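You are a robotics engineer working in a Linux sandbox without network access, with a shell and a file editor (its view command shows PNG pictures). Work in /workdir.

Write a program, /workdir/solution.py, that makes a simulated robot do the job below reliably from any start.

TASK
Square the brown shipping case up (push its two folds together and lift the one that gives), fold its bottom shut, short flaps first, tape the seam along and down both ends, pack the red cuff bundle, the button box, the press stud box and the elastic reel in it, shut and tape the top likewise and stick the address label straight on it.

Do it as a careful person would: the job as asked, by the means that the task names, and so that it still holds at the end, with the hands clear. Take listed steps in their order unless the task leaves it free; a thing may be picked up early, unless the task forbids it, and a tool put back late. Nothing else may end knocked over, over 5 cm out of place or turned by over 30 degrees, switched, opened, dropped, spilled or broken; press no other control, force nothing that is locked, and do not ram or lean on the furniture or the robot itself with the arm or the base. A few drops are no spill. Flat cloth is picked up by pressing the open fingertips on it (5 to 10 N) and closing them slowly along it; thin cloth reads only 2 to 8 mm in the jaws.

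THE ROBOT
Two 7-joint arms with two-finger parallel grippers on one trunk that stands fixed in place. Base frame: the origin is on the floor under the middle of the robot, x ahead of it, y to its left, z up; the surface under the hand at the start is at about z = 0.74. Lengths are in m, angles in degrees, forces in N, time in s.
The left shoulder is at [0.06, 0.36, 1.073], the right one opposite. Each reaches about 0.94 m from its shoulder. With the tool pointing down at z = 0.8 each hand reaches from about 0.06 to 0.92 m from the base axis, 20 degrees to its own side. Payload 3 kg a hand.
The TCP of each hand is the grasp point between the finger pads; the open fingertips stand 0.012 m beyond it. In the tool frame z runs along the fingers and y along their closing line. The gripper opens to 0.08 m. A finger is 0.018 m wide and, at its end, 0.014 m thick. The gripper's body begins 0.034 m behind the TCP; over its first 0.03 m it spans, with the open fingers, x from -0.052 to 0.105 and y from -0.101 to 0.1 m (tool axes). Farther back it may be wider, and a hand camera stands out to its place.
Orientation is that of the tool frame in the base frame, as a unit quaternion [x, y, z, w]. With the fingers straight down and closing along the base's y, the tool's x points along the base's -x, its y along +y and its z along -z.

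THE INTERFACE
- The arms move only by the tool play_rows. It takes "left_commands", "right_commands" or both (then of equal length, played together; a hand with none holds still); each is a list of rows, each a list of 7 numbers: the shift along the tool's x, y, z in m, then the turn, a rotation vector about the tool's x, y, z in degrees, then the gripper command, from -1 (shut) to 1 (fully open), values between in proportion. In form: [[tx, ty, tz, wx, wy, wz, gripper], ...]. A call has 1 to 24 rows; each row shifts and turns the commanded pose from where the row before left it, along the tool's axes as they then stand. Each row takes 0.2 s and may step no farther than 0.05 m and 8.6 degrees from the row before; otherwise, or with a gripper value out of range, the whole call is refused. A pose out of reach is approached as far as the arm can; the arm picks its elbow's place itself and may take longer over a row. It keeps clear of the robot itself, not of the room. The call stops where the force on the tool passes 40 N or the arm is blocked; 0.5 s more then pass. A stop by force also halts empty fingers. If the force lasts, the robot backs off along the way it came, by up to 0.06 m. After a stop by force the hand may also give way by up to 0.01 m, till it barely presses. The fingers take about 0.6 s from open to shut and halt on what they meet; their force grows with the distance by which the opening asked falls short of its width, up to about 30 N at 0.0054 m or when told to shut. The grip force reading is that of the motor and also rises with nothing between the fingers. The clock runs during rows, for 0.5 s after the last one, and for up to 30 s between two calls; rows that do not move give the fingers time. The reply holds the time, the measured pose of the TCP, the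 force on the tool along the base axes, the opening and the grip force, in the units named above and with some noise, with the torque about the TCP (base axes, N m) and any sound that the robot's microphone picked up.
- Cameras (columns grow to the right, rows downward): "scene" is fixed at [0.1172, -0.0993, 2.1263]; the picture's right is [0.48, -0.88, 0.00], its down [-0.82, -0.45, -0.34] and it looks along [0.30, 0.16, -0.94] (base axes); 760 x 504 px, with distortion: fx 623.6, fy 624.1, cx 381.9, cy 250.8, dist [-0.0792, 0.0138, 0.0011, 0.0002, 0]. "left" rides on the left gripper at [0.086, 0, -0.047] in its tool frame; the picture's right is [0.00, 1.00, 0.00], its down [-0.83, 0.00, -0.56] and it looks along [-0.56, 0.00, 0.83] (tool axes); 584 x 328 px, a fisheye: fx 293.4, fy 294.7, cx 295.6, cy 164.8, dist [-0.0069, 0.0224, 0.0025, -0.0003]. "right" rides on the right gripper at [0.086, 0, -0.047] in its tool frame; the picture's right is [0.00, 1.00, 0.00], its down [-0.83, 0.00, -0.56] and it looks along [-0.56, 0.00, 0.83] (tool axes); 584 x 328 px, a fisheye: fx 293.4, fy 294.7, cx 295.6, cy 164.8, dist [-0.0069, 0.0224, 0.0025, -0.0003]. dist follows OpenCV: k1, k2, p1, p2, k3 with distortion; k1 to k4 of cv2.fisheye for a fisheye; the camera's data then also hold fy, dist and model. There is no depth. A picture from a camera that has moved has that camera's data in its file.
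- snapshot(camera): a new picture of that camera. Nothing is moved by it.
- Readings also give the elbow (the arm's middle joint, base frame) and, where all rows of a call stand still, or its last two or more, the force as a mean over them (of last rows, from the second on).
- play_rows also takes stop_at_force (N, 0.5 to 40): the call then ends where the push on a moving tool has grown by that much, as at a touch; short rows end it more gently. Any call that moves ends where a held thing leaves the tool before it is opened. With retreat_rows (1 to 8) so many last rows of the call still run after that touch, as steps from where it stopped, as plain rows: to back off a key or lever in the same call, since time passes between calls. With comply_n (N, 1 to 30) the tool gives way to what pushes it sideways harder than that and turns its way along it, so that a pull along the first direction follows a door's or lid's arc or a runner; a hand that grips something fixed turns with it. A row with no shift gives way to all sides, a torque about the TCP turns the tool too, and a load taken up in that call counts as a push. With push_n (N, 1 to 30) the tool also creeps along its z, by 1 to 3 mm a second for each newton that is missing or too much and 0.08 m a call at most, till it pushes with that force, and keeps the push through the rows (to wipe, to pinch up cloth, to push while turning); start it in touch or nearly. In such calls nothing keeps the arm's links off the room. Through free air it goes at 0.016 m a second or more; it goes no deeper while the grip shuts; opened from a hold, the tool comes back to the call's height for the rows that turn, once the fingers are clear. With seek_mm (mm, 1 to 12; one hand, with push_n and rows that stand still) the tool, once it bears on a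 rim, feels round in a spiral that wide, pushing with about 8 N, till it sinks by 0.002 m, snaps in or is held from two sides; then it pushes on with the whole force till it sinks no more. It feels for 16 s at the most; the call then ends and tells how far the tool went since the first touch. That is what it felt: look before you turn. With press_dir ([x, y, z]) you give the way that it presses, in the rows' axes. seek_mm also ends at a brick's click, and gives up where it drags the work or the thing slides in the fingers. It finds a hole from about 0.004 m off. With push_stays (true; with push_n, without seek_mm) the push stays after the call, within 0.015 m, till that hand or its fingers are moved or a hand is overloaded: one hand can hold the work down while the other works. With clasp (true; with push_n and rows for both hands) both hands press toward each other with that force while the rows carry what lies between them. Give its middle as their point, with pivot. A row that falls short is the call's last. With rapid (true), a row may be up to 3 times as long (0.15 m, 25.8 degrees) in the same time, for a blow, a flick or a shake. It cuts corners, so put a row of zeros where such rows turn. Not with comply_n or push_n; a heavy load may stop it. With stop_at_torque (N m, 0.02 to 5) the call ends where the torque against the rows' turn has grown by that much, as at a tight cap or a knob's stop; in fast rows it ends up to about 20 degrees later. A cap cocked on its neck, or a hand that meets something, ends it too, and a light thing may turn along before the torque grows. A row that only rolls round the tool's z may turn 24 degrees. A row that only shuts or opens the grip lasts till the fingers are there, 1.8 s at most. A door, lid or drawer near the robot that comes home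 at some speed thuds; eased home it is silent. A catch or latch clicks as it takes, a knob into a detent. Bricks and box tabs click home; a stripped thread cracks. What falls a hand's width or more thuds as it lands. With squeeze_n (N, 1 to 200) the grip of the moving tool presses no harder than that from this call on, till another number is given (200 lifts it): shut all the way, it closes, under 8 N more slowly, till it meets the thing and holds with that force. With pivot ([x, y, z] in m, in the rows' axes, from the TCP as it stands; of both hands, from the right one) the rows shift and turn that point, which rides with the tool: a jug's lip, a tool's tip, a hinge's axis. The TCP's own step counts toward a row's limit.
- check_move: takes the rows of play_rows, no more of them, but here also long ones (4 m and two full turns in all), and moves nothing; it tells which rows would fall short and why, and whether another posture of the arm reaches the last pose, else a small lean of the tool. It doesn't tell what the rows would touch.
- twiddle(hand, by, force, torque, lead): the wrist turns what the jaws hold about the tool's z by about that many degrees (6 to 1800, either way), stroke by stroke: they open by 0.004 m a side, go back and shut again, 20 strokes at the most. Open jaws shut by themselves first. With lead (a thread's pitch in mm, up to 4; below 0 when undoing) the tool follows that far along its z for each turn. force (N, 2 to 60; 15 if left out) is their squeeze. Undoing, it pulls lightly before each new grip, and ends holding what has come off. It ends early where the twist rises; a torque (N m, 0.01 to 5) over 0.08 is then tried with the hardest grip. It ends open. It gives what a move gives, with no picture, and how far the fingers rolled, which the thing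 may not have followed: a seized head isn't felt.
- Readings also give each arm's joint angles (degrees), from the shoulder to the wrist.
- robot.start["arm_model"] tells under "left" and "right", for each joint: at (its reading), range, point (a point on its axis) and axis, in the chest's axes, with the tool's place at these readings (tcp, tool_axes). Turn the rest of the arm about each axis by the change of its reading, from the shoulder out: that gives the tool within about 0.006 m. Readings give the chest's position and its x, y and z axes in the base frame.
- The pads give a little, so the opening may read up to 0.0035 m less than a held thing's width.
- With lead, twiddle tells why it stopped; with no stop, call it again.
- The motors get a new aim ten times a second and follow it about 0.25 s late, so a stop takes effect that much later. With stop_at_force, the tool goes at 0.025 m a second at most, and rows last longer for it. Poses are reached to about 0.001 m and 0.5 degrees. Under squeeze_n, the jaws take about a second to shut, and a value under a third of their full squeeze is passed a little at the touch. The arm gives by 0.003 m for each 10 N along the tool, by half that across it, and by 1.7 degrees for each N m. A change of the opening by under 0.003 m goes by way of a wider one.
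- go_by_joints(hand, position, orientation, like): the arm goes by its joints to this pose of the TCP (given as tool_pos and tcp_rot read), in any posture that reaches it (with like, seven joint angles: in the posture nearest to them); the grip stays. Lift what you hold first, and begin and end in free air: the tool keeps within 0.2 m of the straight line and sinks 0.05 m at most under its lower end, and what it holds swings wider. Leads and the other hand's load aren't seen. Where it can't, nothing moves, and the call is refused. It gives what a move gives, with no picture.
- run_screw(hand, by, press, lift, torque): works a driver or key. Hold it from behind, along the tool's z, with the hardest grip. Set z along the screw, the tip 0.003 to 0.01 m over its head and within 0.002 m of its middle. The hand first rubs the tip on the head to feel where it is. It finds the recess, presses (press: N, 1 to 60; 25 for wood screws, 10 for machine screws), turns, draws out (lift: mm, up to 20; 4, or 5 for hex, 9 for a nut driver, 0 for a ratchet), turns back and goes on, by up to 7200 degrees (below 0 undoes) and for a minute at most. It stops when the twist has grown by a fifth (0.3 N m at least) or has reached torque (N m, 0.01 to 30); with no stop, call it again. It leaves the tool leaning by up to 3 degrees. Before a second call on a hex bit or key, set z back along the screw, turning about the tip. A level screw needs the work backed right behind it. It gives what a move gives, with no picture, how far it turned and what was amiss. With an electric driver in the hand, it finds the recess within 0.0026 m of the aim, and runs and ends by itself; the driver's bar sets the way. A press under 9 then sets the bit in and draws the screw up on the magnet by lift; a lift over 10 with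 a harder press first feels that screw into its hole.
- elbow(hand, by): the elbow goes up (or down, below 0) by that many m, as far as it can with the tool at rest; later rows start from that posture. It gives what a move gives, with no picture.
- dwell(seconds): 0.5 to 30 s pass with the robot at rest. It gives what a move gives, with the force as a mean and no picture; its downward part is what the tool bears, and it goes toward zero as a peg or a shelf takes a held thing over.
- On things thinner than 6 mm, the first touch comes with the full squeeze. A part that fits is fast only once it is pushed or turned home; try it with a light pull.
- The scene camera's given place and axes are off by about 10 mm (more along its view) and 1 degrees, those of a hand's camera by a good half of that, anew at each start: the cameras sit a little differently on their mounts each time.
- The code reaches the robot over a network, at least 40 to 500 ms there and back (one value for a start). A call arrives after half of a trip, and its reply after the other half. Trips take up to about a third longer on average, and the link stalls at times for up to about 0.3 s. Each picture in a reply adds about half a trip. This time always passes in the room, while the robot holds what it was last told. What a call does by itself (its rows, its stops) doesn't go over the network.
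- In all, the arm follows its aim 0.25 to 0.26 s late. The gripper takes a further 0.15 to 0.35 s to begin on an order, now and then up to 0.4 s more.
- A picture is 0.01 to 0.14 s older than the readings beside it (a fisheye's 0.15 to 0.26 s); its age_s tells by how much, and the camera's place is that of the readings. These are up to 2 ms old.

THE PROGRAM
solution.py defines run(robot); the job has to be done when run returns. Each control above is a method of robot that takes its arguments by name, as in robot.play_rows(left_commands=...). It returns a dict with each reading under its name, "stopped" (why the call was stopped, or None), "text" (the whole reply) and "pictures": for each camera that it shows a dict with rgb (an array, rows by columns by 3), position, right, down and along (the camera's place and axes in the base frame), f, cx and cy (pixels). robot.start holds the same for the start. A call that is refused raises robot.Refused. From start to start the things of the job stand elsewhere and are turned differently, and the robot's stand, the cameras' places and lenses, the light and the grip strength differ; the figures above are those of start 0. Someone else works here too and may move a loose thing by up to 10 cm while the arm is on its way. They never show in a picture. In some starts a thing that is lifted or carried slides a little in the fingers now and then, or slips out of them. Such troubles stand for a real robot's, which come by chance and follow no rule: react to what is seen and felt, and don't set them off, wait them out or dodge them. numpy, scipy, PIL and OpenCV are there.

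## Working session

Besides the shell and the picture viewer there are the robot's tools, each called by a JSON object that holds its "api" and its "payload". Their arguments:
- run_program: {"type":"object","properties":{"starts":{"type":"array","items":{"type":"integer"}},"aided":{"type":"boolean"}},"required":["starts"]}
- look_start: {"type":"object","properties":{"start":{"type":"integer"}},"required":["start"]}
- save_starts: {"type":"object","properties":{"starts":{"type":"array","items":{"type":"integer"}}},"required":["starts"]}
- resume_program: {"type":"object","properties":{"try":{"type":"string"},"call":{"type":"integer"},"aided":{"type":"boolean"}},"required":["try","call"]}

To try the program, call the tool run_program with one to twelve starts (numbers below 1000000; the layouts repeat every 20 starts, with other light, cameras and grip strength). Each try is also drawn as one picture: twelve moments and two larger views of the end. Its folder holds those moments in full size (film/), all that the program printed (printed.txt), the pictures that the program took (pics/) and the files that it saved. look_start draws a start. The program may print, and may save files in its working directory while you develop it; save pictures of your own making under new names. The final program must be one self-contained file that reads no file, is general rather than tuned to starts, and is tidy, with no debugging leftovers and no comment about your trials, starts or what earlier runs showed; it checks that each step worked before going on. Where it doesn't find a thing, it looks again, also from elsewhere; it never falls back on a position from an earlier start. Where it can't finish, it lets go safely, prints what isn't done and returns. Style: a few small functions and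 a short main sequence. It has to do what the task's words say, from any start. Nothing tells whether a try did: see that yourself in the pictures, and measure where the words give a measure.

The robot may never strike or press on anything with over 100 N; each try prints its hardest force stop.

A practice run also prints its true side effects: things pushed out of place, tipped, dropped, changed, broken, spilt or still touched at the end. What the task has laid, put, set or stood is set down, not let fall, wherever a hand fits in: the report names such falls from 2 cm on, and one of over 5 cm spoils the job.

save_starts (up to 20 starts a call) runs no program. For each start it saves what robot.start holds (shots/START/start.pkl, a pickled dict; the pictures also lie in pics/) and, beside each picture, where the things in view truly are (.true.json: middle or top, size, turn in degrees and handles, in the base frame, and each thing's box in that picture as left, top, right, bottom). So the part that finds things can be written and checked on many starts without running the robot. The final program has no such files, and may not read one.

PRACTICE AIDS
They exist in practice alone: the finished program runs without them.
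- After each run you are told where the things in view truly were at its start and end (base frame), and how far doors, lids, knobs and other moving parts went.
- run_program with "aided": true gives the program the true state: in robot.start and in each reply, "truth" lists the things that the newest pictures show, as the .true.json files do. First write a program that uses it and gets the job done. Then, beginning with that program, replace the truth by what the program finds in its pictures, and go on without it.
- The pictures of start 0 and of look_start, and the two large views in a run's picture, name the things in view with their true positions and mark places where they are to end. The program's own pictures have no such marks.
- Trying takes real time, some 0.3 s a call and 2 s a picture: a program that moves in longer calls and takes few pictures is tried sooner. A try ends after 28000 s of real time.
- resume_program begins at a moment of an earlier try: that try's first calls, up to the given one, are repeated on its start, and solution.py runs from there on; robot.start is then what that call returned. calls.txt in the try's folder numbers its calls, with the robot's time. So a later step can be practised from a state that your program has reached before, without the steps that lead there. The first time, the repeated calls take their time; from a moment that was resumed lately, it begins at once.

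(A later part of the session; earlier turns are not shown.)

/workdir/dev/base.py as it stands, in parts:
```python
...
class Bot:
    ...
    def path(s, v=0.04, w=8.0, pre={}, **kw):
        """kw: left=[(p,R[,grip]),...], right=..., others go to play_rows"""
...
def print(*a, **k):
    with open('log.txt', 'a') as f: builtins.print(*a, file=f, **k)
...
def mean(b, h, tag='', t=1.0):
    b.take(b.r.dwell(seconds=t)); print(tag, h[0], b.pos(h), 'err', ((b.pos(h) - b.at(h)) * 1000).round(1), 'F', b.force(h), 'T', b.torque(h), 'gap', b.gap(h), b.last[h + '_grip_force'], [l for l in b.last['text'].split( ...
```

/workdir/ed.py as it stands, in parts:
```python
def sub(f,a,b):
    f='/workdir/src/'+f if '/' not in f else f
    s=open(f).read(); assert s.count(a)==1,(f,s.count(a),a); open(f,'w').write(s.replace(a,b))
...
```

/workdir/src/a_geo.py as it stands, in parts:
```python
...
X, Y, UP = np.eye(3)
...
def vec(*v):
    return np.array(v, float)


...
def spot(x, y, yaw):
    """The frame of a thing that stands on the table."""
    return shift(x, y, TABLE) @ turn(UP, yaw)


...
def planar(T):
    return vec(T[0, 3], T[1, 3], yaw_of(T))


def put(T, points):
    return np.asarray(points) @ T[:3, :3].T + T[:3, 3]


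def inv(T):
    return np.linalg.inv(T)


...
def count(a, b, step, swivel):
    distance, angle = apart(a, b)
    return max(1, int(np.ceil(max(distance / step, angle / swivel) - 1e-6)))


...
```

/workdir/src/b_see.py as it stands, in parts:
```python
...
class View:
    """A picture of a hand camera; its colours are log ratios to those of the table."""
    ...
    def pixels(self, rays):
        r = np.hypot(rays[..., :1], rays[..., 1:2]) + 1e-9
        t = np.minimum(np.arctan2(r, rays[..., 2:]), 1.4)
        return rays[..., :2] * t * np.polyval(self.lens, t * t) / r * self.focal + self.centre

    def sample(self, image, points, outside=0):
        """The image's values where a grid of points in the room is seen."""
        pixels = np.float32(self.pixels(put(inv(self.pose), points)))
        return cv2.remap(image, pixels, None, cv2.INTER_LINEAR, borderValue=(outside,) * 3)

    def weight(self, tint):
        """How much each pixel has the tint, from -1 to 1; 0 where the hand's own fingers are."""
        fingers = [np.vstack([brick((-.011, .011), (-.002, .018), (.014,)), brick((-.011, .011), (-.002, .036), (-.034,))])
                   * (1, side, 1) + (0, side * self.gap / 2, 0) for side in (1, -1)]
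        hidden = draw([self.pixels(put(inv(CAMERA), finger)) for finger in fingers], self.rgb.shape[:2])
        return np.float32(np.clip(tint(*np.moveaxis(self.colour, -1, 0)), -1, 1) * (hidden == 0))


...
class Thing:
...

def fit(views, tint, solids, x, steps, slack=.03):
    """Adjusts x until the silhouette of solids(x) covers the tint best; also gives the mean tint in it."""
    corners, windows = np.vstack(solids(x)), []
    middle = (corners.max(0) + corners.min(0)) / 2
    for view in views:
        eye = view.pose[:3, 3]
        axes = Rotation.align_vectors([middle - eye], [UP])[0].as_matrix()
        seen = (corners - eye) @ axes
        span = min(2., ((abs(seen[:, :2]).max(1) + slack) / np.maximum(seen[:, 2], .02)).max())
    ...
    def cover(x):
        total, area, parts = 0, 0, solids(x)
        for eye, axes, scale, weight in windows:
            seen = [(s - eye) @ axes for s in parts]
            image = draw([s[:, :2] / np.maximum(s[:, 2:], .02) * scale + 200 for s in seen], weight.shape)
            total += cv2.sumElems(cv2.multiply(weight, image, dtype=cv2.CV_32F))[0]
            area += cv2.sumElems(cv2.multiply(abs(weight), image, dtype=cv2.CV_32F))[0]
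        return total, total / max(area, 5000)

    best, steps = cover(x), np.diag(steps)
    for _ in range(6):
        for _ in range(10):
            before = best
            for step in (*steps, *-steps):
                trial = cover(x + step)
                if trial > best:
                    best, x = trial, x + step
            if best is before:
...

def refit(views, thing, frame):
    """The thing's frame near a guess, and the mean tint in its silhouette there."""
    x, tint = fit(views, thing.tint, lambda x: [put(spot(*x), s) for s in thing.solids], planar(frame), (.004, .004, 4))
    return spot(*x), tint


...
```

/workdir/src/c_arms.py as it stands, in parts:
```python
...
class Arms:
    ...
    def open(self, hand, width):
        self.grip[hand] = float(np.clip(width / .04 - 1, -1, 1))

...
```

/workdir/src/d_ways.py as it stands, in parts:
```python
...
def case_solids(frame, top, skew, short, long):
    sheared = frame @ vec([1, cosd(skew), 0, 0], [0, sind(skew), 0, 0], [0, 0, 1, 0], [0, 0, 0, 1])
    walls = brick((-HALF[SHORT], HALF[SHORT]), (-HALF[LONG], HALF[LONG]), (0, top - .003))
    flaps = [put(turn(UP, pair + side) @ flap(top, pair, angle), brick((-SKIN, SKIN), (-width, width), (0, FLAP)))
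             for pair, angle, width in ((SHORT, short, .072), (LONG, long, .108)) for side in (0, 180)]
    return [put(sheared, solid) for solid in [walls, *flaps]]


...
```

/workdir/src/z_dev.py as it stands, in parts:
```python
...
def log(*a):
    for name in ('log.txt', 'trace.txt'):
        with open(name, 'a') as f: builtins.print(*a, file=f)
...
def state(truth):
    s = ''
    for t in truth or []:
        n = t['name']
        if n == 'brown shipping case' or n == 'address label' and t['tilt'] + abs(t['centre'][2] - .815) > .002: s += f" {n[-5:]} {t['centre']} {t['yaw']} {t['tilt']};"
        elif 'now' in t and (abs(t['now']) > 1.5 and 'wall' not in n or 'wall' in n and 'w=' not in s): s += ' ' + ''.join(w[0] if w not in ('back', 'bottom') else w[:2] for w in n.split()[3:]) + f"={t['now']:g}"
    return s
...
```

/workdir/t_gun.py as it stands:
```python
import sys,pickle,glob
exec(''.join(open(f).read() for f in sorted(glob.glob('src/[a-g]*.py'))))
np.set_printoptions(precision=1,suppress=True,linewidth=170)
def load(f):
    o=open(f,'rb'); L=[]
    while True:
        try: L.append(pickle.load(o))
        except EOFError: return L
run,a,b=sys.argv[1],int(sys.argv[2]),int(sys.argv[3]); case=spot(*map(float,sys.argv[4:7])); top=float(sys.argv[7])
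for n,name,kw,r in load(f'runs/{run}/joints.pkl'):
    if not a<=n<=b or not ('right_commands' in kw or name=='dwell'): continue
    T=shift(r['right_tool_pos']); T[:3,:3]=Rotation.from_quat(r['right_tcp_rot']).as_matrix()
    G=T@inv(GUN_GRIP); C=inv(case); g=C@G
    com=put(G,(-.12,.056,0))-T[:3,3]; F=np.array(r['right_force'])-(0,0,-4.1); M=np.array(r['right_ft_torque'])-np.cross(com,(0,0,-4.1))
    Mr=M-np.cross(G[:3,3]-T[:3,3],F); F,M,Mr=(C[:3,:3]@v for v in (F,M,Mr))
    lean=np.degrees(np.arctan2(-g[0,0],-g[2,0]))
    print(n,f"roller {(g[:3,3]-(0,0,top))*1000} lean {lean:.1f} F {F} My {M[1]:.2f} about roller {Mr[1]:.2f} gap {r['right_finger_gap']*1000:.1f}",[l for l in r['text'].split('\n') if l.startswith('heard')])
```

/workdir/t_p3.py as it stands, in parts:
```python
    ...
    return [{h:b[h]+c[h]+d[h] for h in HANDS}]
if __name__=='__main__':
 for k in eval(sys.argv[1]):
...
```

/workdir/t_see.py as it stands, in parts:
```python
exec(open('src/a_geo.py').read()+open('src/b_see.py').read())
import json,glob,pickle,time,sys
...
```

```bash
cd /workdir
cat > t_case.py <<'E'
import sys,pickle,glob
exec(''.join(open(f).read() for f in sorted(glob.glob('/workdir/src/[a-g]*.py'))))
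np.set_printoptions(precision=1,suppress=True,linewidth=170)
def load(f):
    o=open(f,'rb'); L=[]
    while True:
        try: L.append(pickle.load(o))
        except EOFError: return L
def truth(T):
    W={n.split()[3]:t for n,t in T.items() if n.endswith('wall')}; c=T.get('brown shipping case')
    if c: W['front']=c
    if not all(k in W for k in ('front','back','left','right')): return None
    P=np.mean([W[k]['centre'] for k in W],0); u=np.array(W['right']['centre'])-W['left']['centre']
    return P,np.degrees(np.arctan2(u[1],u[0]))
def cases(pat='runs/04[4-9]_start*/cases.pkl'):
    for f in sorted(glob.glob(pat)):
        for k,(before,vs,tables,T) in enumerate(load(f)):
            views=[]
            for hand,gap,pose,png,focal,centre,lens in vs:
                v=View(dict(rgb=cv2.imdecode(png,1),right=X,down=Y,along=UP,position=X,f=1,fy=1,cx=0,cy=0,dist=[0]*4),hand,gap)
                v.pose,v.focal,v.centre,v.lens=pose,focal,centre,lens; v.colour=v.colour-tables[hand]; views.append(v)
            yield f.split('/')[1]+f'#{k}',before,views,T
def overlay(v,solids,img=None,col=(0,255,0)):
    img=v.rgb.copy() if img is None else img
    for s in solids:
        for i in range(len(s)):
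            for j in range(i):
                if len(s)==8 and bin(i^j).count('1')==1:
                    p=v.pixels(put(inv(v.pose),np.linspace(s[i],s[j],8))); cv2.polylines(img,[np.int32(p*16)],False,col,1,cv2.LINE_AA,4)
    return img
if __name__=='__main__':
    for name,before,views,T in cases():
        t=truth(T); print(name,planar(before[0]).round(3).tolist(),before[1:],t and (t[0].round(4).tolist(),round(t[1],1)),{n.split('case ')[-1]:x['now'] for n,x in T.items() if 'now' in x and abs(x['now'])>3})
E
python3 t_case.py | cut -c1-330
```

```text
044_start40#0 [0.548, -0.073, -105.0] (0.1783, 84, {0: 0, 90: 0}) ([0.5515, -0.068, 0.866], np.float64(-104.3)) {'right wall': 89.6, 'left wall': 89.6, 'back wall': 90.4}
044_start43#0 [0.56, -0.069, -105.0] (0.1783, 84, {0: 0, 90: 0}) ([0.5575, -0.0878, 0.866], np.float64(-102.1)) {'back bottom flap': -5.2, 'left wall': 98.6, 'right wall': 98.6, 'back wall': 81.4}
044_start55#0 [0.52, 0.07, -105.0] (0.1783, 84, {0: 0, 90: 0}) ([0.5215, 0.0722, 0.866], np.float64(-104.8)) {'left wall': 89.7, 'right wall': 89.7, 'back wall': 90.3}
045_start40#0 [0.508, -0.073, -105.0] (0.1783, 84, {0: 0, 90: 0}) ([0.507, -0.07, 0.866], np.float64(-105.0)) {'left wall': 89.7, 'back wall': 90.3, 'right wall': 89.7}
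045_start42#0 [0.512, 0.012, -105.0] (0.1783, 84, {0: 0, 90: 0}) ([0.5158, -0.0422, 0.866], np.float64(-86.9)) {'left wall': 98.3, 'back wall': 81.7, 'right wall': 98.3, 'back bottom flap': -8.6}
045_start43#0 [0.56, -0.069, -105.0] (0.1783, 84, {0: 0, 90: 0}) ([0.5592, -0.106, 0.866], np.float64(-96.4)) {'left wall': 97.3, 'back wall': 82.7, 'right wall': 97.3, 'back bottom flap': -4.2}
045_start47#0 [0.636, -0.238, -105.0] (0.1783, 84, {0: 0, 90: 0}) ([0.6385, -0.2918, 0.866], np.float64(-87.7)) {'left wall': 97.5, 'back wall': 82.5, 'right wall': 97.5, 'back bottom flap': -8.8}
045_start53#0 [0.61, -0.051, -60.0] (0.1783, 84, {0: 0, 90: 0}) ([0.6465, -0.0865, 0.866], np.float64(-43.9)) {'back bottom flap': -7.6, 'back wall': 82.5, 'left wall': 97.5, 'right wall': 97.5}
045_start55#0 [0.52, 0.07, -105.0] (0.1783, 84, {0: 0, 90: 0}) ([0.5195, 0.0738, 0.866], np.float64(-104.7)) {'left wall': 89.7, 'back wall': 90.3, 'right wall': 89.7}
046_start47#0 [0.636, -0.238, -105.0] (0.1783, 84, {0: 0, 90: 0}) ([0.6365, -0.2905, 0.866], np.float64(-88.2)) {'back bottom flap': -8.4, 'back wall': 81.6, 'left wall': 98.4, 'right wall': 98.4}
047_start40#0 [0.547, -0.078, -105.0] (0.1783, 88, {0: 0, 90: 0}) ([0.549, -0.0702, 0.866], np.float64(-105.0)) {'right wall': 89.3, 'left wall': 89.3, 'back wall': 90.7}
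047_start40#1 [0.586, -0.041, -45.0] (0.1783, np.float64(87.8125), {0: np.float64(-1.5), 90: np.float64(0.75)}) ([0.5878, -0.0438, 0.866], np.float64(-45.0)) {'back wall': 94.4, 'left wall': 85.6, 'right wall': 85.6}
047_start40#2 [0.588, -0.046, -44.906] (0.1783, np.float64(85.9375), {0: np.float64(1.0), 90: -58.800000000000004}) ([0.5833, -0.0462, 0.866], np.float64(-45.5)) {'back bottom flap': -55.8, 'front bottom flap': -56.5, 'right wall': 86.2, 'left wall': 86.2, 'back wall': 93.8}
047_start40#3 [0.584, -0.048, -44.156] (0.1783, np.float64(83.5), {0: 83, 90: np.float64(-79.80000000000001)}) ([0.5845, -0.0458, 0.866], np.float64(-45.5)) {'back bottom flap': -55.7, 'front bottom flap': -56.4, 'left bottom flap': 83.2, 'right bottom flap': 83.9, 'back wall': 89.4, 'left wall': 90.6, 'right wall': 90.6}
047_start40#4 [0.588, -0.044, -39.844] (0.1783, np.float64(83.5), {0: np.float64(99.0), 90: 40}) ([0.5873, -0.0422, 0.866], np.float64(-40.1)) {'front bottom flap': 45.4, 'back bottom flap': 47.3, 'right bottom flap': 87.3, 'left bottom flap': 87.1, 'back wall': 90.7, 'right wall': 89.3, 'left wall': 89.3}
047_start40#5 [0.586, 0.119, -165.0] (0.1783, np.float64(88.375), {0: np.float64(99.0), 90: np.float64(53.25)}) ([0.5855, 0.119, 0.866], np.float64(14.5)) {'front bottom flap': 44.1, 'back bottom flap': 45.9, 'left bottom flap': 86.5, 'right bottom flap': 86.7, 'back wall': 90.2, 'left wall': 89.8, 'right wall': 89.8}
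047_start40#6 [0.588, 0.118, -164.813] (0.1783, np.float64(89.96875), {0: 90, 90: 90}) ([0.5855, 0.1187, 0.866], np.float64(14.5)) {'back bottom flap': 90.3, 'front bottom flap': 90.2, 'right bottom flap': 90.0, 'left bottom flap': 90.0, 'back wall': 90.3, 'right wall': 89.7, 'left wall': 89.7}
047_start40#7 [0.466, -0.04, 15.0] (0.1783, np.float64(89.78125), {0: np.float64(84.875), 90: np.float64(135.375)}) ([0.465, -0.041, 0.866], np.float64(15.0)) {'front bottom flap': 90.1, 'back bottom flap': 90.3, 'right bottom flap': 90.0, 'left bottom flap': 89.9, 'back wall': 90.3, 'right wall': 89.7, 'left wall': 89.7}
047_start42#0 [0.511, 0.007, -105.0] (0.1783, 88, {0: 0, 90: 0}) ([0.5035, -0.0065, 0.866], np.float64(-101.1)) {'back bottom flap': -8.1, 'left wall': 98.3, 'right wall': 98.3, 'back wall': 81.7}
047_start42#1 [0.59, 0.005, 45.0] (0.1783, np.float64(97.0), {0: np.float64(2.25), 90: np.float64(-2.25)}) ([0.58, -0.0048, 0.866], np.float64(-134.8)) {'back bottom flap': -8.1, 'back wall': 92.1, 'left wall': 87.9, 'right wall': 87.9}
047_start42#2 [0.583, -0.006, 44.438] (0.1783, np.float64(87.34375), {0: np.float64(1.25), 90: -58.800000000000004}) ([0.574, -0.002, 0.866], np.float64(-135.0)) {'back bottom flap': -55.9, 'front bottom flap': -57.9, 'right wall': 87.4, 'left wall': 87.4, 'back wall': 92.6}
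047_start42#3 [0.576, -0.001, 44.438] (0.1783, np.float64(89.78125), {0: 83, 90: np.float64(-35.55000000000001)}) ([0.5755, 0.0003, 0.866], np.float64(-135.2)) {'back bottom flap': -55.8, 'front bottom flap': -57.8, 'left bottom flap': 83.0, 'right bottom flap': 83.6, 'back wall': 91.1, 'left wall': 88.9, 'right wall': 88.9}
047_start42#4 [0.577, -0.001, 31.688] (0.1783, np.float64(98.59375), {0: np.float64(147.5), 90: 40}) ([0.577, -0.002, 0.866], np.float64(-137.9)) {'back bottom flap': -55.9, 'front bottom flap': -57.9, 'left bottom flap': 83.0, 'right bottom flap': 86.7, 'back wall': 87.6, 'right wall': 92.4, 'left wall': 92.4}
047_start42#5 [0.63, 0.085, -180.0] (0.1783, np.float64(102.34375), {0: np.float64(192.5), 90: np.float64(-22.625)}) ([0.627, 0.0845, 0.866], np.float64(-179.7)) {'front bottom flap': -101.2, 'back bottom flap': -101.0, 'left bottom flap': 82.9, 'right bottom flap': 83.5, 'back wall': 86.3, 'left wall': 93.7, 'right wall': 93.7}
047_start55#0 [0.559, 0.025, -105.0] (0.1783, 88, {0: 0, 90: 0}) ([0.5602, 0.033, 0.866], np.float64(-104.8)) {'right wall': 89.2, 'left wall': 89.2, 'back wall': 90.8}
047_start55#1 [0.598, 0.022, 45.0] (0.1783, np.float64(88.1875), {0: np.float64(3.25), 90: np.float64(1.25)}) ([0.5968, 0.0213, 0.866], np.float64(-135.0)) {'back wall': 92.4, 'right wall': 87.6, 'left wall': 87.6}
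047_start55#2 [0.598, 0.02, 44.25] (0.1783, np.float64(86.3125), {0: np.float64(1.25), 90: -58.800000000000004}) ([0.5948, 0.0242, 0.866], np.float64(-135.7)) {'back bottom flap': -55.8, 'front bottom flap': -57.2, 'left wall': 88.2, 'right wall': 88.2, 'back wall': 91.8}
047_start55#3 [0.596, 0.025, 44.438] (0.1783, np.float64(89.6875), {0: 83, 90: np.float64(-38.550000000000004)}) ([0.5965, 0.025, 0.866], np.float64(-135.2)) {'back bottom flap': -55.7, 'front bottom flap': -57.0, 'right bottom flap': 83.4, 'left bottom flap': 82.5, 'back wall': 90.5, 'right wall': 89.5, 'left wall': 89.5}
047_start55#4 [0.6, 0.022, 44.812] (0.1783, np.float64(89.6875), {0: np.float64(108.0), 90: 40}) ([0.6, 0.0213, 0.866], np.float64(-135.0)) {'front bottom flap': 45.5, 'back bottom flap': 48.3, 'right bottom flap': 87.0, 'left bottom flap': 86.7, 'back wall': 90.3, 'right wall': 89.7, 'left wall': 89.7}
047_start55#5 [0.638, 0.062, -180.0] (0.1783, np.float64(89.6875), {0: np.float64(108.0), 90: np.float64(53.125)}) None {'front bottom flap': 44.4, 'back bottom flap': 46.8, 'left bottom flap': 86.7, 'right bottom flap': 86.6, 'back wall': 90.0, 'left wall': 90.0}
047_start55#6 [0.642, 0.062, 179.719] (0.1783, np.float64(89.96875), {0: 90, 90: 90}) ([0.6388, 0.0622, 0.866], np.float64(-178.7)) {'front bottom flap': 90.3, 'back bottom flap': 90.2, 'left bottom flap': 90.0, 'right bottom flap': 90.0, 'back wall': 90.2, 'left wall': 89.8, 'right wall': 89.8}
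047_start55#7 [0.638, 0.063, 15.0] (0.1783, np.float64(89.59375), {0: np.float64(81.875), 90: np.float64(76.625)}) ([0.636, 0.0615, 0.866], np.float64(-165.2)) {'front bottom flap': 90.3, 'back bottom flap': 90.1, 'left bottom flap': 90.0, 'right bottom flap': 90.0, 'back wall': 90.2, 'left wall': 89.8, 'right wall': 89.8}
```

```bash
cd /workdir; cat > t_c2.py <<'E'
from t_case import *
rows=[]
for name,before,views,T in cases():
    if name not in sys.argv[1:]: continue
    P,yaw=truth(T); g=lambda n:T.get('brown shipping case '+n,{}).get('now',0)
    S=case_solids(spot(P[0],P[1],yaw),before[1],90,g('left bottom flap'),g('front bottom flap'))
    row=[]
    for v in views:
        w=v.weight(card); row+=[v.rgb,overlay(v,S,np.uint8(np.dstack([w]*3)*127+128))]
    rows.append(np.hstack(row))
cv2.imwrite('/tmp/m.png',cv2.resize(np.vstack(rows)[...,::-1],None,fx=.8,fy=.8,interpolation=cv2.INTER_AREA))
E
python3 t_c2.py 047_start42#2 047_start42#3 047_start40#3 047_start40#5 047_start55#4
```

```text
(no output)
```

View /tmp/m.png

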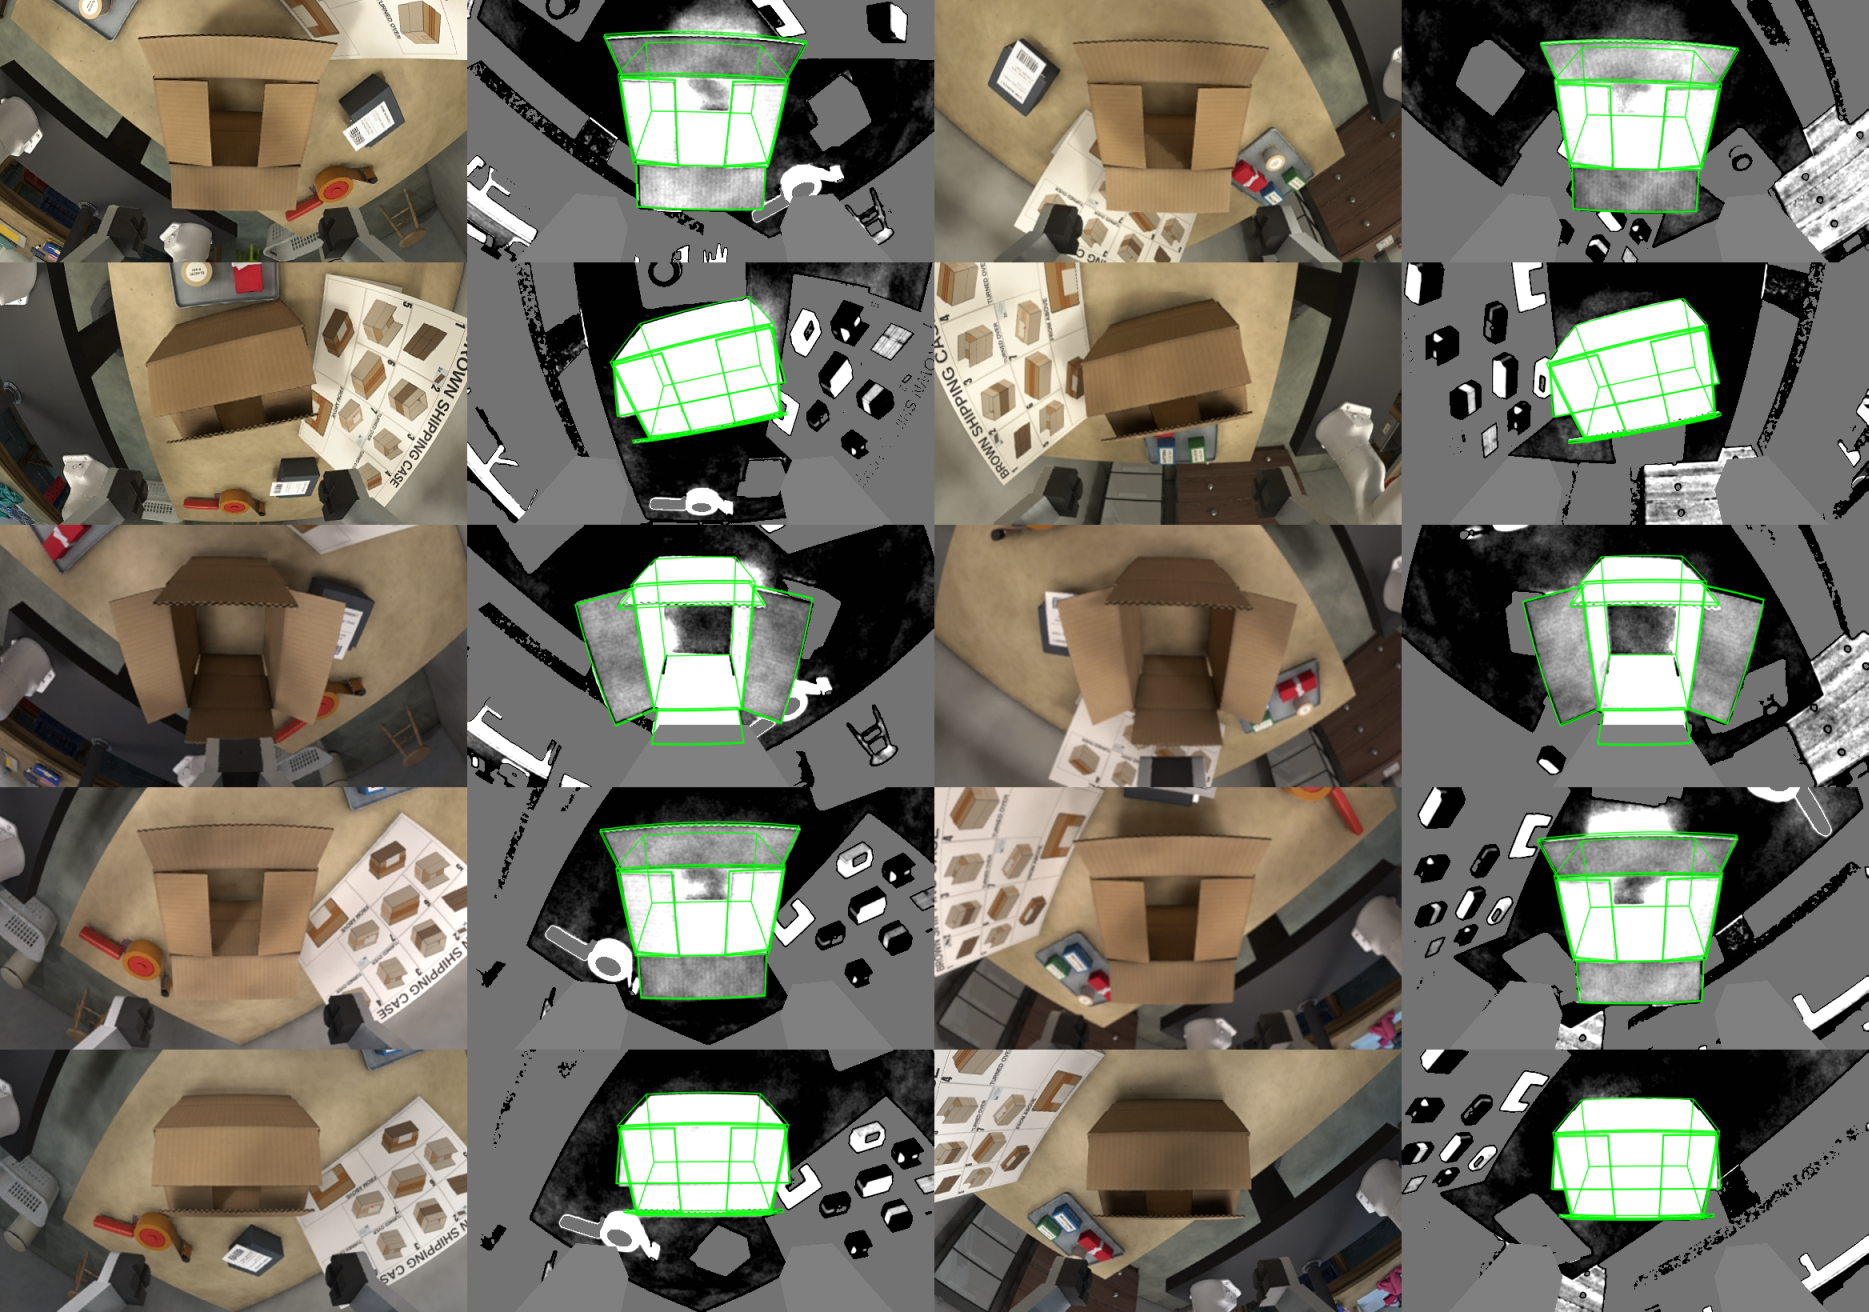

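```bash
cd /workdir; cat > /tmp/p.py <<'E'
import sys; sys.path.insert(0,'/workdir')
from ed import *
f='src/b_see.py'
sub(f,'''def fit(views, tint, solids, x, steps, slack=.03):''','''def climb(score, x, steps, halvings):
    """Changes one number of x at a time, by ever smaller steps, for as long as the score grows."""
    best, steps = score(x), np.diag(steps)
    for _ in range(halvings):
        for _ in range(10):
            before = best
            for step in (*steps, *-steps):
                trial = score(x + step)
                if trial > best:
                    best, x = trial, x + step
            if best is before:
                break
        steps = steps / 2
    return x, best


def fit(views, tint, solids, x, steps, slack=.03):''')
s=open(f).read(); a=s.index("    best, steps = cover(x), np.diag(steps)"); b=s.index("def refit(")
s=s[:a]+'''    x, (_, mean) = climb(cover, x, steps, 6)
    return x, mean


def edge_points(bricks):
    """Points along all edges of the bricks, and for each its edge's direction."""
    corners = np.array(bricks)
    first, last = np.array([(i, i + bit) for bit in (1, 2, 4) for i in range(8) if not i & bit]).T
    along = (corners[:, last] - corners[:, first]).reshape(-1, 1, 3)
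    points = corners[:, first].reshape(-1, 1, 3) + np.linspace(.04, .96, 16)[:, None] * along
    return points, np.broadcast_to(along, points.shape)


def in_sight(eye, points, bricks):
    seen = np.ones(points.shape[:-1], bool)
    for corners in bricks:
        sides = corners[[4, 2, 1]] - corners[0]
        margin = .0003 / np.linalg.norm(sides, axis=1)
        start, end = ((p - corners[0]) @ inv(sides) for p in (eye, points))
        crossings = (np.array([margin, 1 - margin])[:, None, None] - start) / (end - start + 1e-12)
        seen &= crossings.min(0).max(-1) > np.minimum(crossings.max(0).min(-1), 1)
    return seen


def fit_edges(views, bricks, x, steps):
    """Adjusts x until the visible edges of bricks(x) lie on the pictures' edges; also gives how well (0 to 1)."""
    guess, steps = x, np.array(steps)
    for blur in (4, 2, 1):
        (points, along), probes = edge_points(bricks(x)), []
        for view in views:
            seen = in_sight(view.pose[:3, 3], points, bricks(x)) & (view.sample(view.weight(lambda *_: 1), points) > .99)
            ends = [view.pixels(put(inv(view.pose), p[seen])) for p in (points, points + .02 * along)]
            normals = (ends[1] - ends[0])[:, ::-1] * (1, -1)
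            image = cv2.GaussianBlur(np.log(view.rgb + np.float32(10)), (0, 0), blur) * blur
            probes.append((view, seen, normals, np.gradient(image, axis=1), np.gradient(image, axis=0)))

        def match(x):
            points, total, length = edge_points(bricks(x))[0], 0, 1e-9
            for view, seen, normals, *slopes in probes:
                weight, at = np.hypot(*normals.T) + 1e-9, points[seen][None]
                across = sum(view.sample(slope, at)[0] * normal[:, None] for slope, normal in zip(slopes, normals.T))
                contrast = np.linalg.norm(across, axis=1) / weight
                total, length = total + weight @ (contrast / (contrast + .1)), length + weight.sum()
            return total / length - 2e-4 * (((x - guess) / steps) ** 2).sum()
        x, worth = climb(match, x, steps * blur / 4, 3)
    return x, worth


'''+s[b:]
open(f,'w').write(s)
E
python3 /tmp/p.py; cat ed.py; cat > t_c3.py <<'E'
from t_case import *
import time
rng=np.random.default_rng(1); E=[]
for name,before,views,T in cases():
    t=truth(T)
    if not t or name=='047_start42#5': continue
    P,yaw=t; g=lambda n:T.get('brown shipping case '+n,{}).get('now',0)
    top=before[1]; sh,lo=(g('left bottom flap')+g('right bottom flap'))/2,(g('front bottom flap')+g('back bottom flap'))/2; sk=g('left wall')
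    prior=[0 if abs(sh)<20 else 85, 0 if abs(lo)<15 else -59 if lo<0 else 40 if lo<70 else 90]
    out=[]
    for trial in range(2):
        t0=time.time()
        x=vec(P[0],P[1],yaw)+rng.normal(0,1,3)*(.012,.012,4)
        x,tint=fit(views,card,lambda x:case_solids(spot(*x),top,90,*prior),x,(.01,.01,4),.06)
        e0=put(inv(spot(P[0],P[1],yaw)),(*x[:2],0))[:2]*1000,x[2]-yaw
        x,w=fit_edges(views,lambda x:case_solids(spot(*x[:3]),top,*x[3:]),vec(*x,90,*prior),(.004,.004,2,3,5,6))
        e=put(inv(spot(P[0],P[1],yaw)),(*x[:2],0))[:2]*1000
        E.append([*e,x[2]-yaw,x[3]-sk,x[4]-sh,x[5]-lo])
        out.append(f'{e0[0]} {e0[1]:.1f} t{tint:.2f} -> {np.array(E[-1])} w{w:.2f}')
    print(name,f'{sh:.0f} {lo:.0f}',' | '.join(out),f'{time.time()-t0:.1f}s')
print(np.sqrt(np.mean(np.square(E),0)),np.abs(E).max(0))
E
python3 t_c3.py
```

```text
def sub(f,a,b):
    f='/workdir/src/'+f if '/' not in f else f
    s=open(f).read(); assert s.count(a)==1,(f,s.count(a),a); open(f,'w').write(s.replace(a,b))
def cut(f,a,b,new):
    f='/workdir/src/'+f if '/' not in f else f
    s=open(f).read(); i=s.index(a); j=s.index(b,i+1) if b else len(s); open(f,'w').write(s[:i]+new+s[j:])
044_start40#0 -1 0 [0.9 0.7] -0.1 t0.91 -> [ 1.8  0.4 -0.3 -0.3  0.6  0. ] w0.54 | [0.5 0.8] -0.1 t0.91 -> [ 1.7  0.3 -0.2 -0.3  0.6  0. ] w0.54 0.6s
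044_start43#0 1 -3 [0.2 1.4] -1.5 t0.83 -> [-1.3  2.4  0.2  0.  -0.3 -1.9] w0.50 | [1.2 1.9] -1.8 t0.84 -> [-1.5  2.4  0.2  0.2 -0.6 -1.9] w0.50 0.6s
044_start55#0 1 -0 [0.4 1.3] -0.2 t0.86 -> [ 0.3  1.8 -0.9 -0.3  2.2  0.1] w0.47 | [-2.5  1.6] -0.2 t0.86 -> [ 0.5  1.9 -0.9  0.3  1.9  0.1] w0.47 0.5s
045_start40#0 -1 0 [-83.9 -25.1] 29.0 t0.80 -> [-91.4 -31.   31.5  -0.5 -17.8  -5.8] w0.27 | [46.1 27.4] 38.9 t0.65 -> [ 50.1  22.3  37.8  -0.8 -10.7  -8. ] w0.21 0.6s
045_start42#0 0 -4 [46.8 -6.6] -25.3 t0.74 -> [ 53.7   2.  -29.2  -4.    8.1  28.2] w0.25 | [-85.6  27.7] -15.6 t0.80 -> [-85.6  35.7 -15.8 -11.3   5.3   2.3] w0.25 0.7s
045_start43#0 0 -2 [ 77.8 -18.5] 13.0 t0.73 -> [ 74.5 -13.8  10.6  -6.5  -1.6  -0.9] w0.17 | [66.9  7. ] -3.3 t0.74 -> [56.3 14.1  1.4 -8.8 -9.1 -2.4] w0.17 0.5s
045_start47#0 0 -4 [-94.8 -17.4] -20.3 t0.87 -> [-112.1   -8.2  -20.8   -3.6   -4.7    0.2] w0.31 | [-95.4 -17.4] -20.7 t0.87 -> [-120.5  -17.6  -26.7    5.6    3.8   12.2] w0.28 0.8s
045_start53#0 0 -4 [-2.3  2. ] -0.4 t0.91 -> [-0.3  4.3 -0.6 -0.8 -0.6  0. ] w0.47 | [-2.1  2. ] -0.3 t0.91 -> [-0.3  4.5 -0.8 -0.8 -0.6  0.4] w0.48 0.5s
045_start55#0 -0 -0 [132.2  25.3] 3.5 t0.78 -> [119.1   1.4  -5.7   1.2  -1.5  -1.1] w0.23 | [137.9  26.1] 1.0 t0.78 -> [149.5  25.    2.2  -0.8   6.    2.7] w0.17 0.9s
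046_start47#0 0 -4 [13.2 10.1] 3.7 t0.00 -> [13.2 10.1  3.7 -8.4  0.   4.2] w0.00 | [15.  -0.7] -1.3 t0.00 -> [15.  -0.7 -1.3 -8.4  0.   4.2] w0.00 0.0s
047_start40#0 -1 -0 [0.3 0.8] -0.1 t0.92 -> [ 1.8  0.1  0.1 -0.8  0.7  0.1] w0.56 | [0.3 0.6] 0.0 t0.92 -> [ 1.9  0.2  0.1 -0.6  0.3  0.1] w0.56 0.5s
047_start40#1 -1 -0 [ 1.1 -0.6] -1.1 t0.93 -> [ 2.1 -0.6  0.3 -0.1  0.   0.2] w0.53 | [ 1.  -0.3] -1.2 t0.93 -> [ 1.8 -1.   0.1  0.3  0.   0.9] w0.52 0.5s
047_start40#2 -1 -56 [0.4 0.8] -2.4 t0.78 -> [ 0.8 -0.6  0.   1.5  0.7 -1. ] w0.52 | [ 1.7 -0.6] -2.2 t0.79 -> [ 0.8 -0.8  0.2  1.4  0.7 -0.2] w0.52 0.5s
047_start40#3 84 -56 [1.7 2.2] 0.4 t0.85 -> [ 0.9 -1.6  0.1 -0.   0.2  0.4] w0.66 | [1.5 2.2] 0.5 t0.85 -> [ 0.9 -1.4  0.2 -0.2 -0.4  0.4] w0.66 0.5s
047_start40#4 87 46 [1.8 0.7] 1.6 t0.90 -> [ 1.1 -1.5  0.3 -1.  -2.2  0. ] w0.58 | [1.6 1. ] 1.6 t0.90 -> [ 0.1 -1.5  0.4  1.5 -2.2  0. ] w0.57 0.5s
047_start40#5 87 45 [ 3.3 -1.9] 1.1 t0.93 -> [ 0.1 -1.3  0.4 -0.5 -1.3 -0.1] w0.62 | [ 3.1 -1.9] 1.0 t0.93 -> [ 0.1 -1.4  0.4 -0.7 -1.3 -0.1] w0.62 0.5s
047_start40#6 90 90 [ 2.  -1.7] 0.2 t0.97 -> [  1.1  -1.5   0.4   0.3  -8.1 -20.1] w0.45 | [ 2.  -1.8] 0.2 t0.97 -> [  1.4  -1.4   0.4   0.3  -8.1 -20.1] w0.45 0.6s
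047_start40#7 90 90 [-1.8 -2.2] 0.1 t0.96 -> [ -1.3  -1.3   0.3   0.7  -6.2 -20.1] w0.46 | [-1.6 -2. ] -0.2 t0.96 -> [ -1.4  -1.3   0.2   0.7  -6.2 -20.1] w0.46 0.5s
047_start42#0 0 -4 [3.2 3.6] -1.5 t0.88 -> [-0.6  4.9 -0.9  0.1  1.2  0.2] w0.47 | [1.9 4. ] -1.6 t0.88 -> [-0.6  5.1 -0.8  0.1  1.2  0.2] w0.47 0.5s
047_start42#1 0 -4 [-2.4  2.6] -2.1 t0.93 -> [-1.3  1.2 -0.2 -0.5 -0.3  4.8] w0.44 | [-2.5  2.8] -2.0 t0.93 -> [-1.8  1.4 -0.3 -0.2 -0.6  5.5] w0.44 0.5s
047_start42#2 0 -57 [-2.4  4.4] -2.1 t0.75 -> [-1.2  0.4 -0.6  1.1  0.6  0.9] w0.50 | [-2.5  4.4] -2.4 t0.74 -> [-1.1  0.1 -0.5  1.1  0.6  0.9] w0.50 0.5s
047_start42#3 83 -57 [-0.1  3.4] -0.7 t0.84 -> [-1.4 -0.3  0.  -0.4 -0.5  1.2] w0.59 | [-0.3  3.5] -0.6 t0.84 -> [-1.1 -0.5 -0.2 -0.   0.1  1.2] w0.59 0.5s
047_start42#4 85 -57 [-0.4  3.5] 0.3 t0.88 -> [-1.1 -0.3  0.2 -0.7  3.   1.6] w0.57 | [-0.7  3.7] 0.1 t0.88 -> [-1.6 -0.2  0.1 -0.7  3.3  1.6] w0.57 0.5s
047_start55#0 0 -0 [0.7 2.5] -0.9 t0.86 -> [-0.4  2.5  0.1 -0.7  1.2 -0.2] w0.49 | [-0.6  2.4] -0.7 t0.86 -> [-0.6  2.4 -0.2  0.   1.2  0.1] w0.49 0.4s
047_start55#1 0 -0 [0.6 0.4] -2.3 t0.92 -> [-1.4  2.3  0.1  1.5  0.3  1.3] w0.47 | [0.4 0.5] -2.4 t0.92 -> [-1.   2.  -0.1  1.3  0.3  1.3] w0.47 0.4s
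047_start55#2 0 -56 [-3.   2.3] -1.2 t0.81 -> [-1.   0.8 -0.2  1.   1.6  3.1] w0.47 | [-1.   2.3] -0.9 t0.81 -> [-0.3  0.9 -0.2  1.4  1.9  3.1] w0.47 0.5s
047_start55#3 83 -56 [-0.   5.7] -0.3 t0.87 -> [-1.4  0.7 -0.1  0.1  0.5  2.2] w0.63 | [-0.8  5.8] -0.3 t0.87 -> [-1.5  0.9 -0.2  0.3  1.7  2.2] w0.63 0.5s
047_start55#4 87 47 [-1.5  1.1] -2.2 t0.89 -> [-0.8 -0.7  0.2 -0.1  0.7 -0.9] w0.46 | [-3.4  0.8] -1.7 t0.89 -> [-0.   0.6 -0.8  1.4  0.3 -0.1] w0.45 0.5s
047_start55#6 90 90 [-2.9  0.3] 0.2 t0.94 -> [ -3.4   1.1  -0.    0.2  -5.  -21.2] w0.41 | [-3.2  0.4] 0.2 t0.94 -> [ -3.4   1.2  -0.1   0.2  -5.  -21.2] w0.41 0.4s
047_start55#7 90 90 [-2.4  0.7] -0.4 t0.95 -> [ -4.    1.1   0.1   0.   -9.7 -21.2] w0.37 | [-2.7  0.9] -0.6 t0.95 -> [ -2.7   0.9  -0.5   1.7  -5.  -21.2] w0.39 0.5s
[39.6  8.6  9.   2.8  4.3  8.8] [149.5  35.7  37.8  11.3  17.8  28.2]
```

```bash
cd /workdir; python3 t_c2.py 045_start40#0 045_start47#0 047_start55#6 047_start42#0; grep -h "case \[" runs/045_*/log.txt
```

```text
  case [   0.5084   -0.073  -105.    ] skew 84 flaps 0 0 moved 0 err [2.5614 2.1625] -0.0 |  lw=89.7
  case [   0.5124    0.0122 -105.    ] skew 84 flaps 0 0 moved 0 err [-51.5732 -17.0015] -18.0 |  lw=98.3 babof=-8.6
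  case [   0.5604   -0.069  -105.    ] skew 84 flaps 0 0 moved 0 err [-36.136   -8.2064] -8.0 |  lw=97.3 babof=-4.2
  case [   0.6364   -0.2376 -105.    ] skew 84 flaps 0 0 moved 0 err [-52.0131 -16.0841] -17.0 |  lw=97.5 babof=-8.8
  case [  0.6486  -0.0845 -44.0625] skew 96 flaps 1 -1 moved 51 err [0.072  2.8892] -0.1 |  babof=-7.6 baw=82.5
  case [   0.5204    0.0698 -105.    ] skew 84 flaps 0 0 moved 0 err [3.8379 1.9869] -0.0 |  lw=89.7
```

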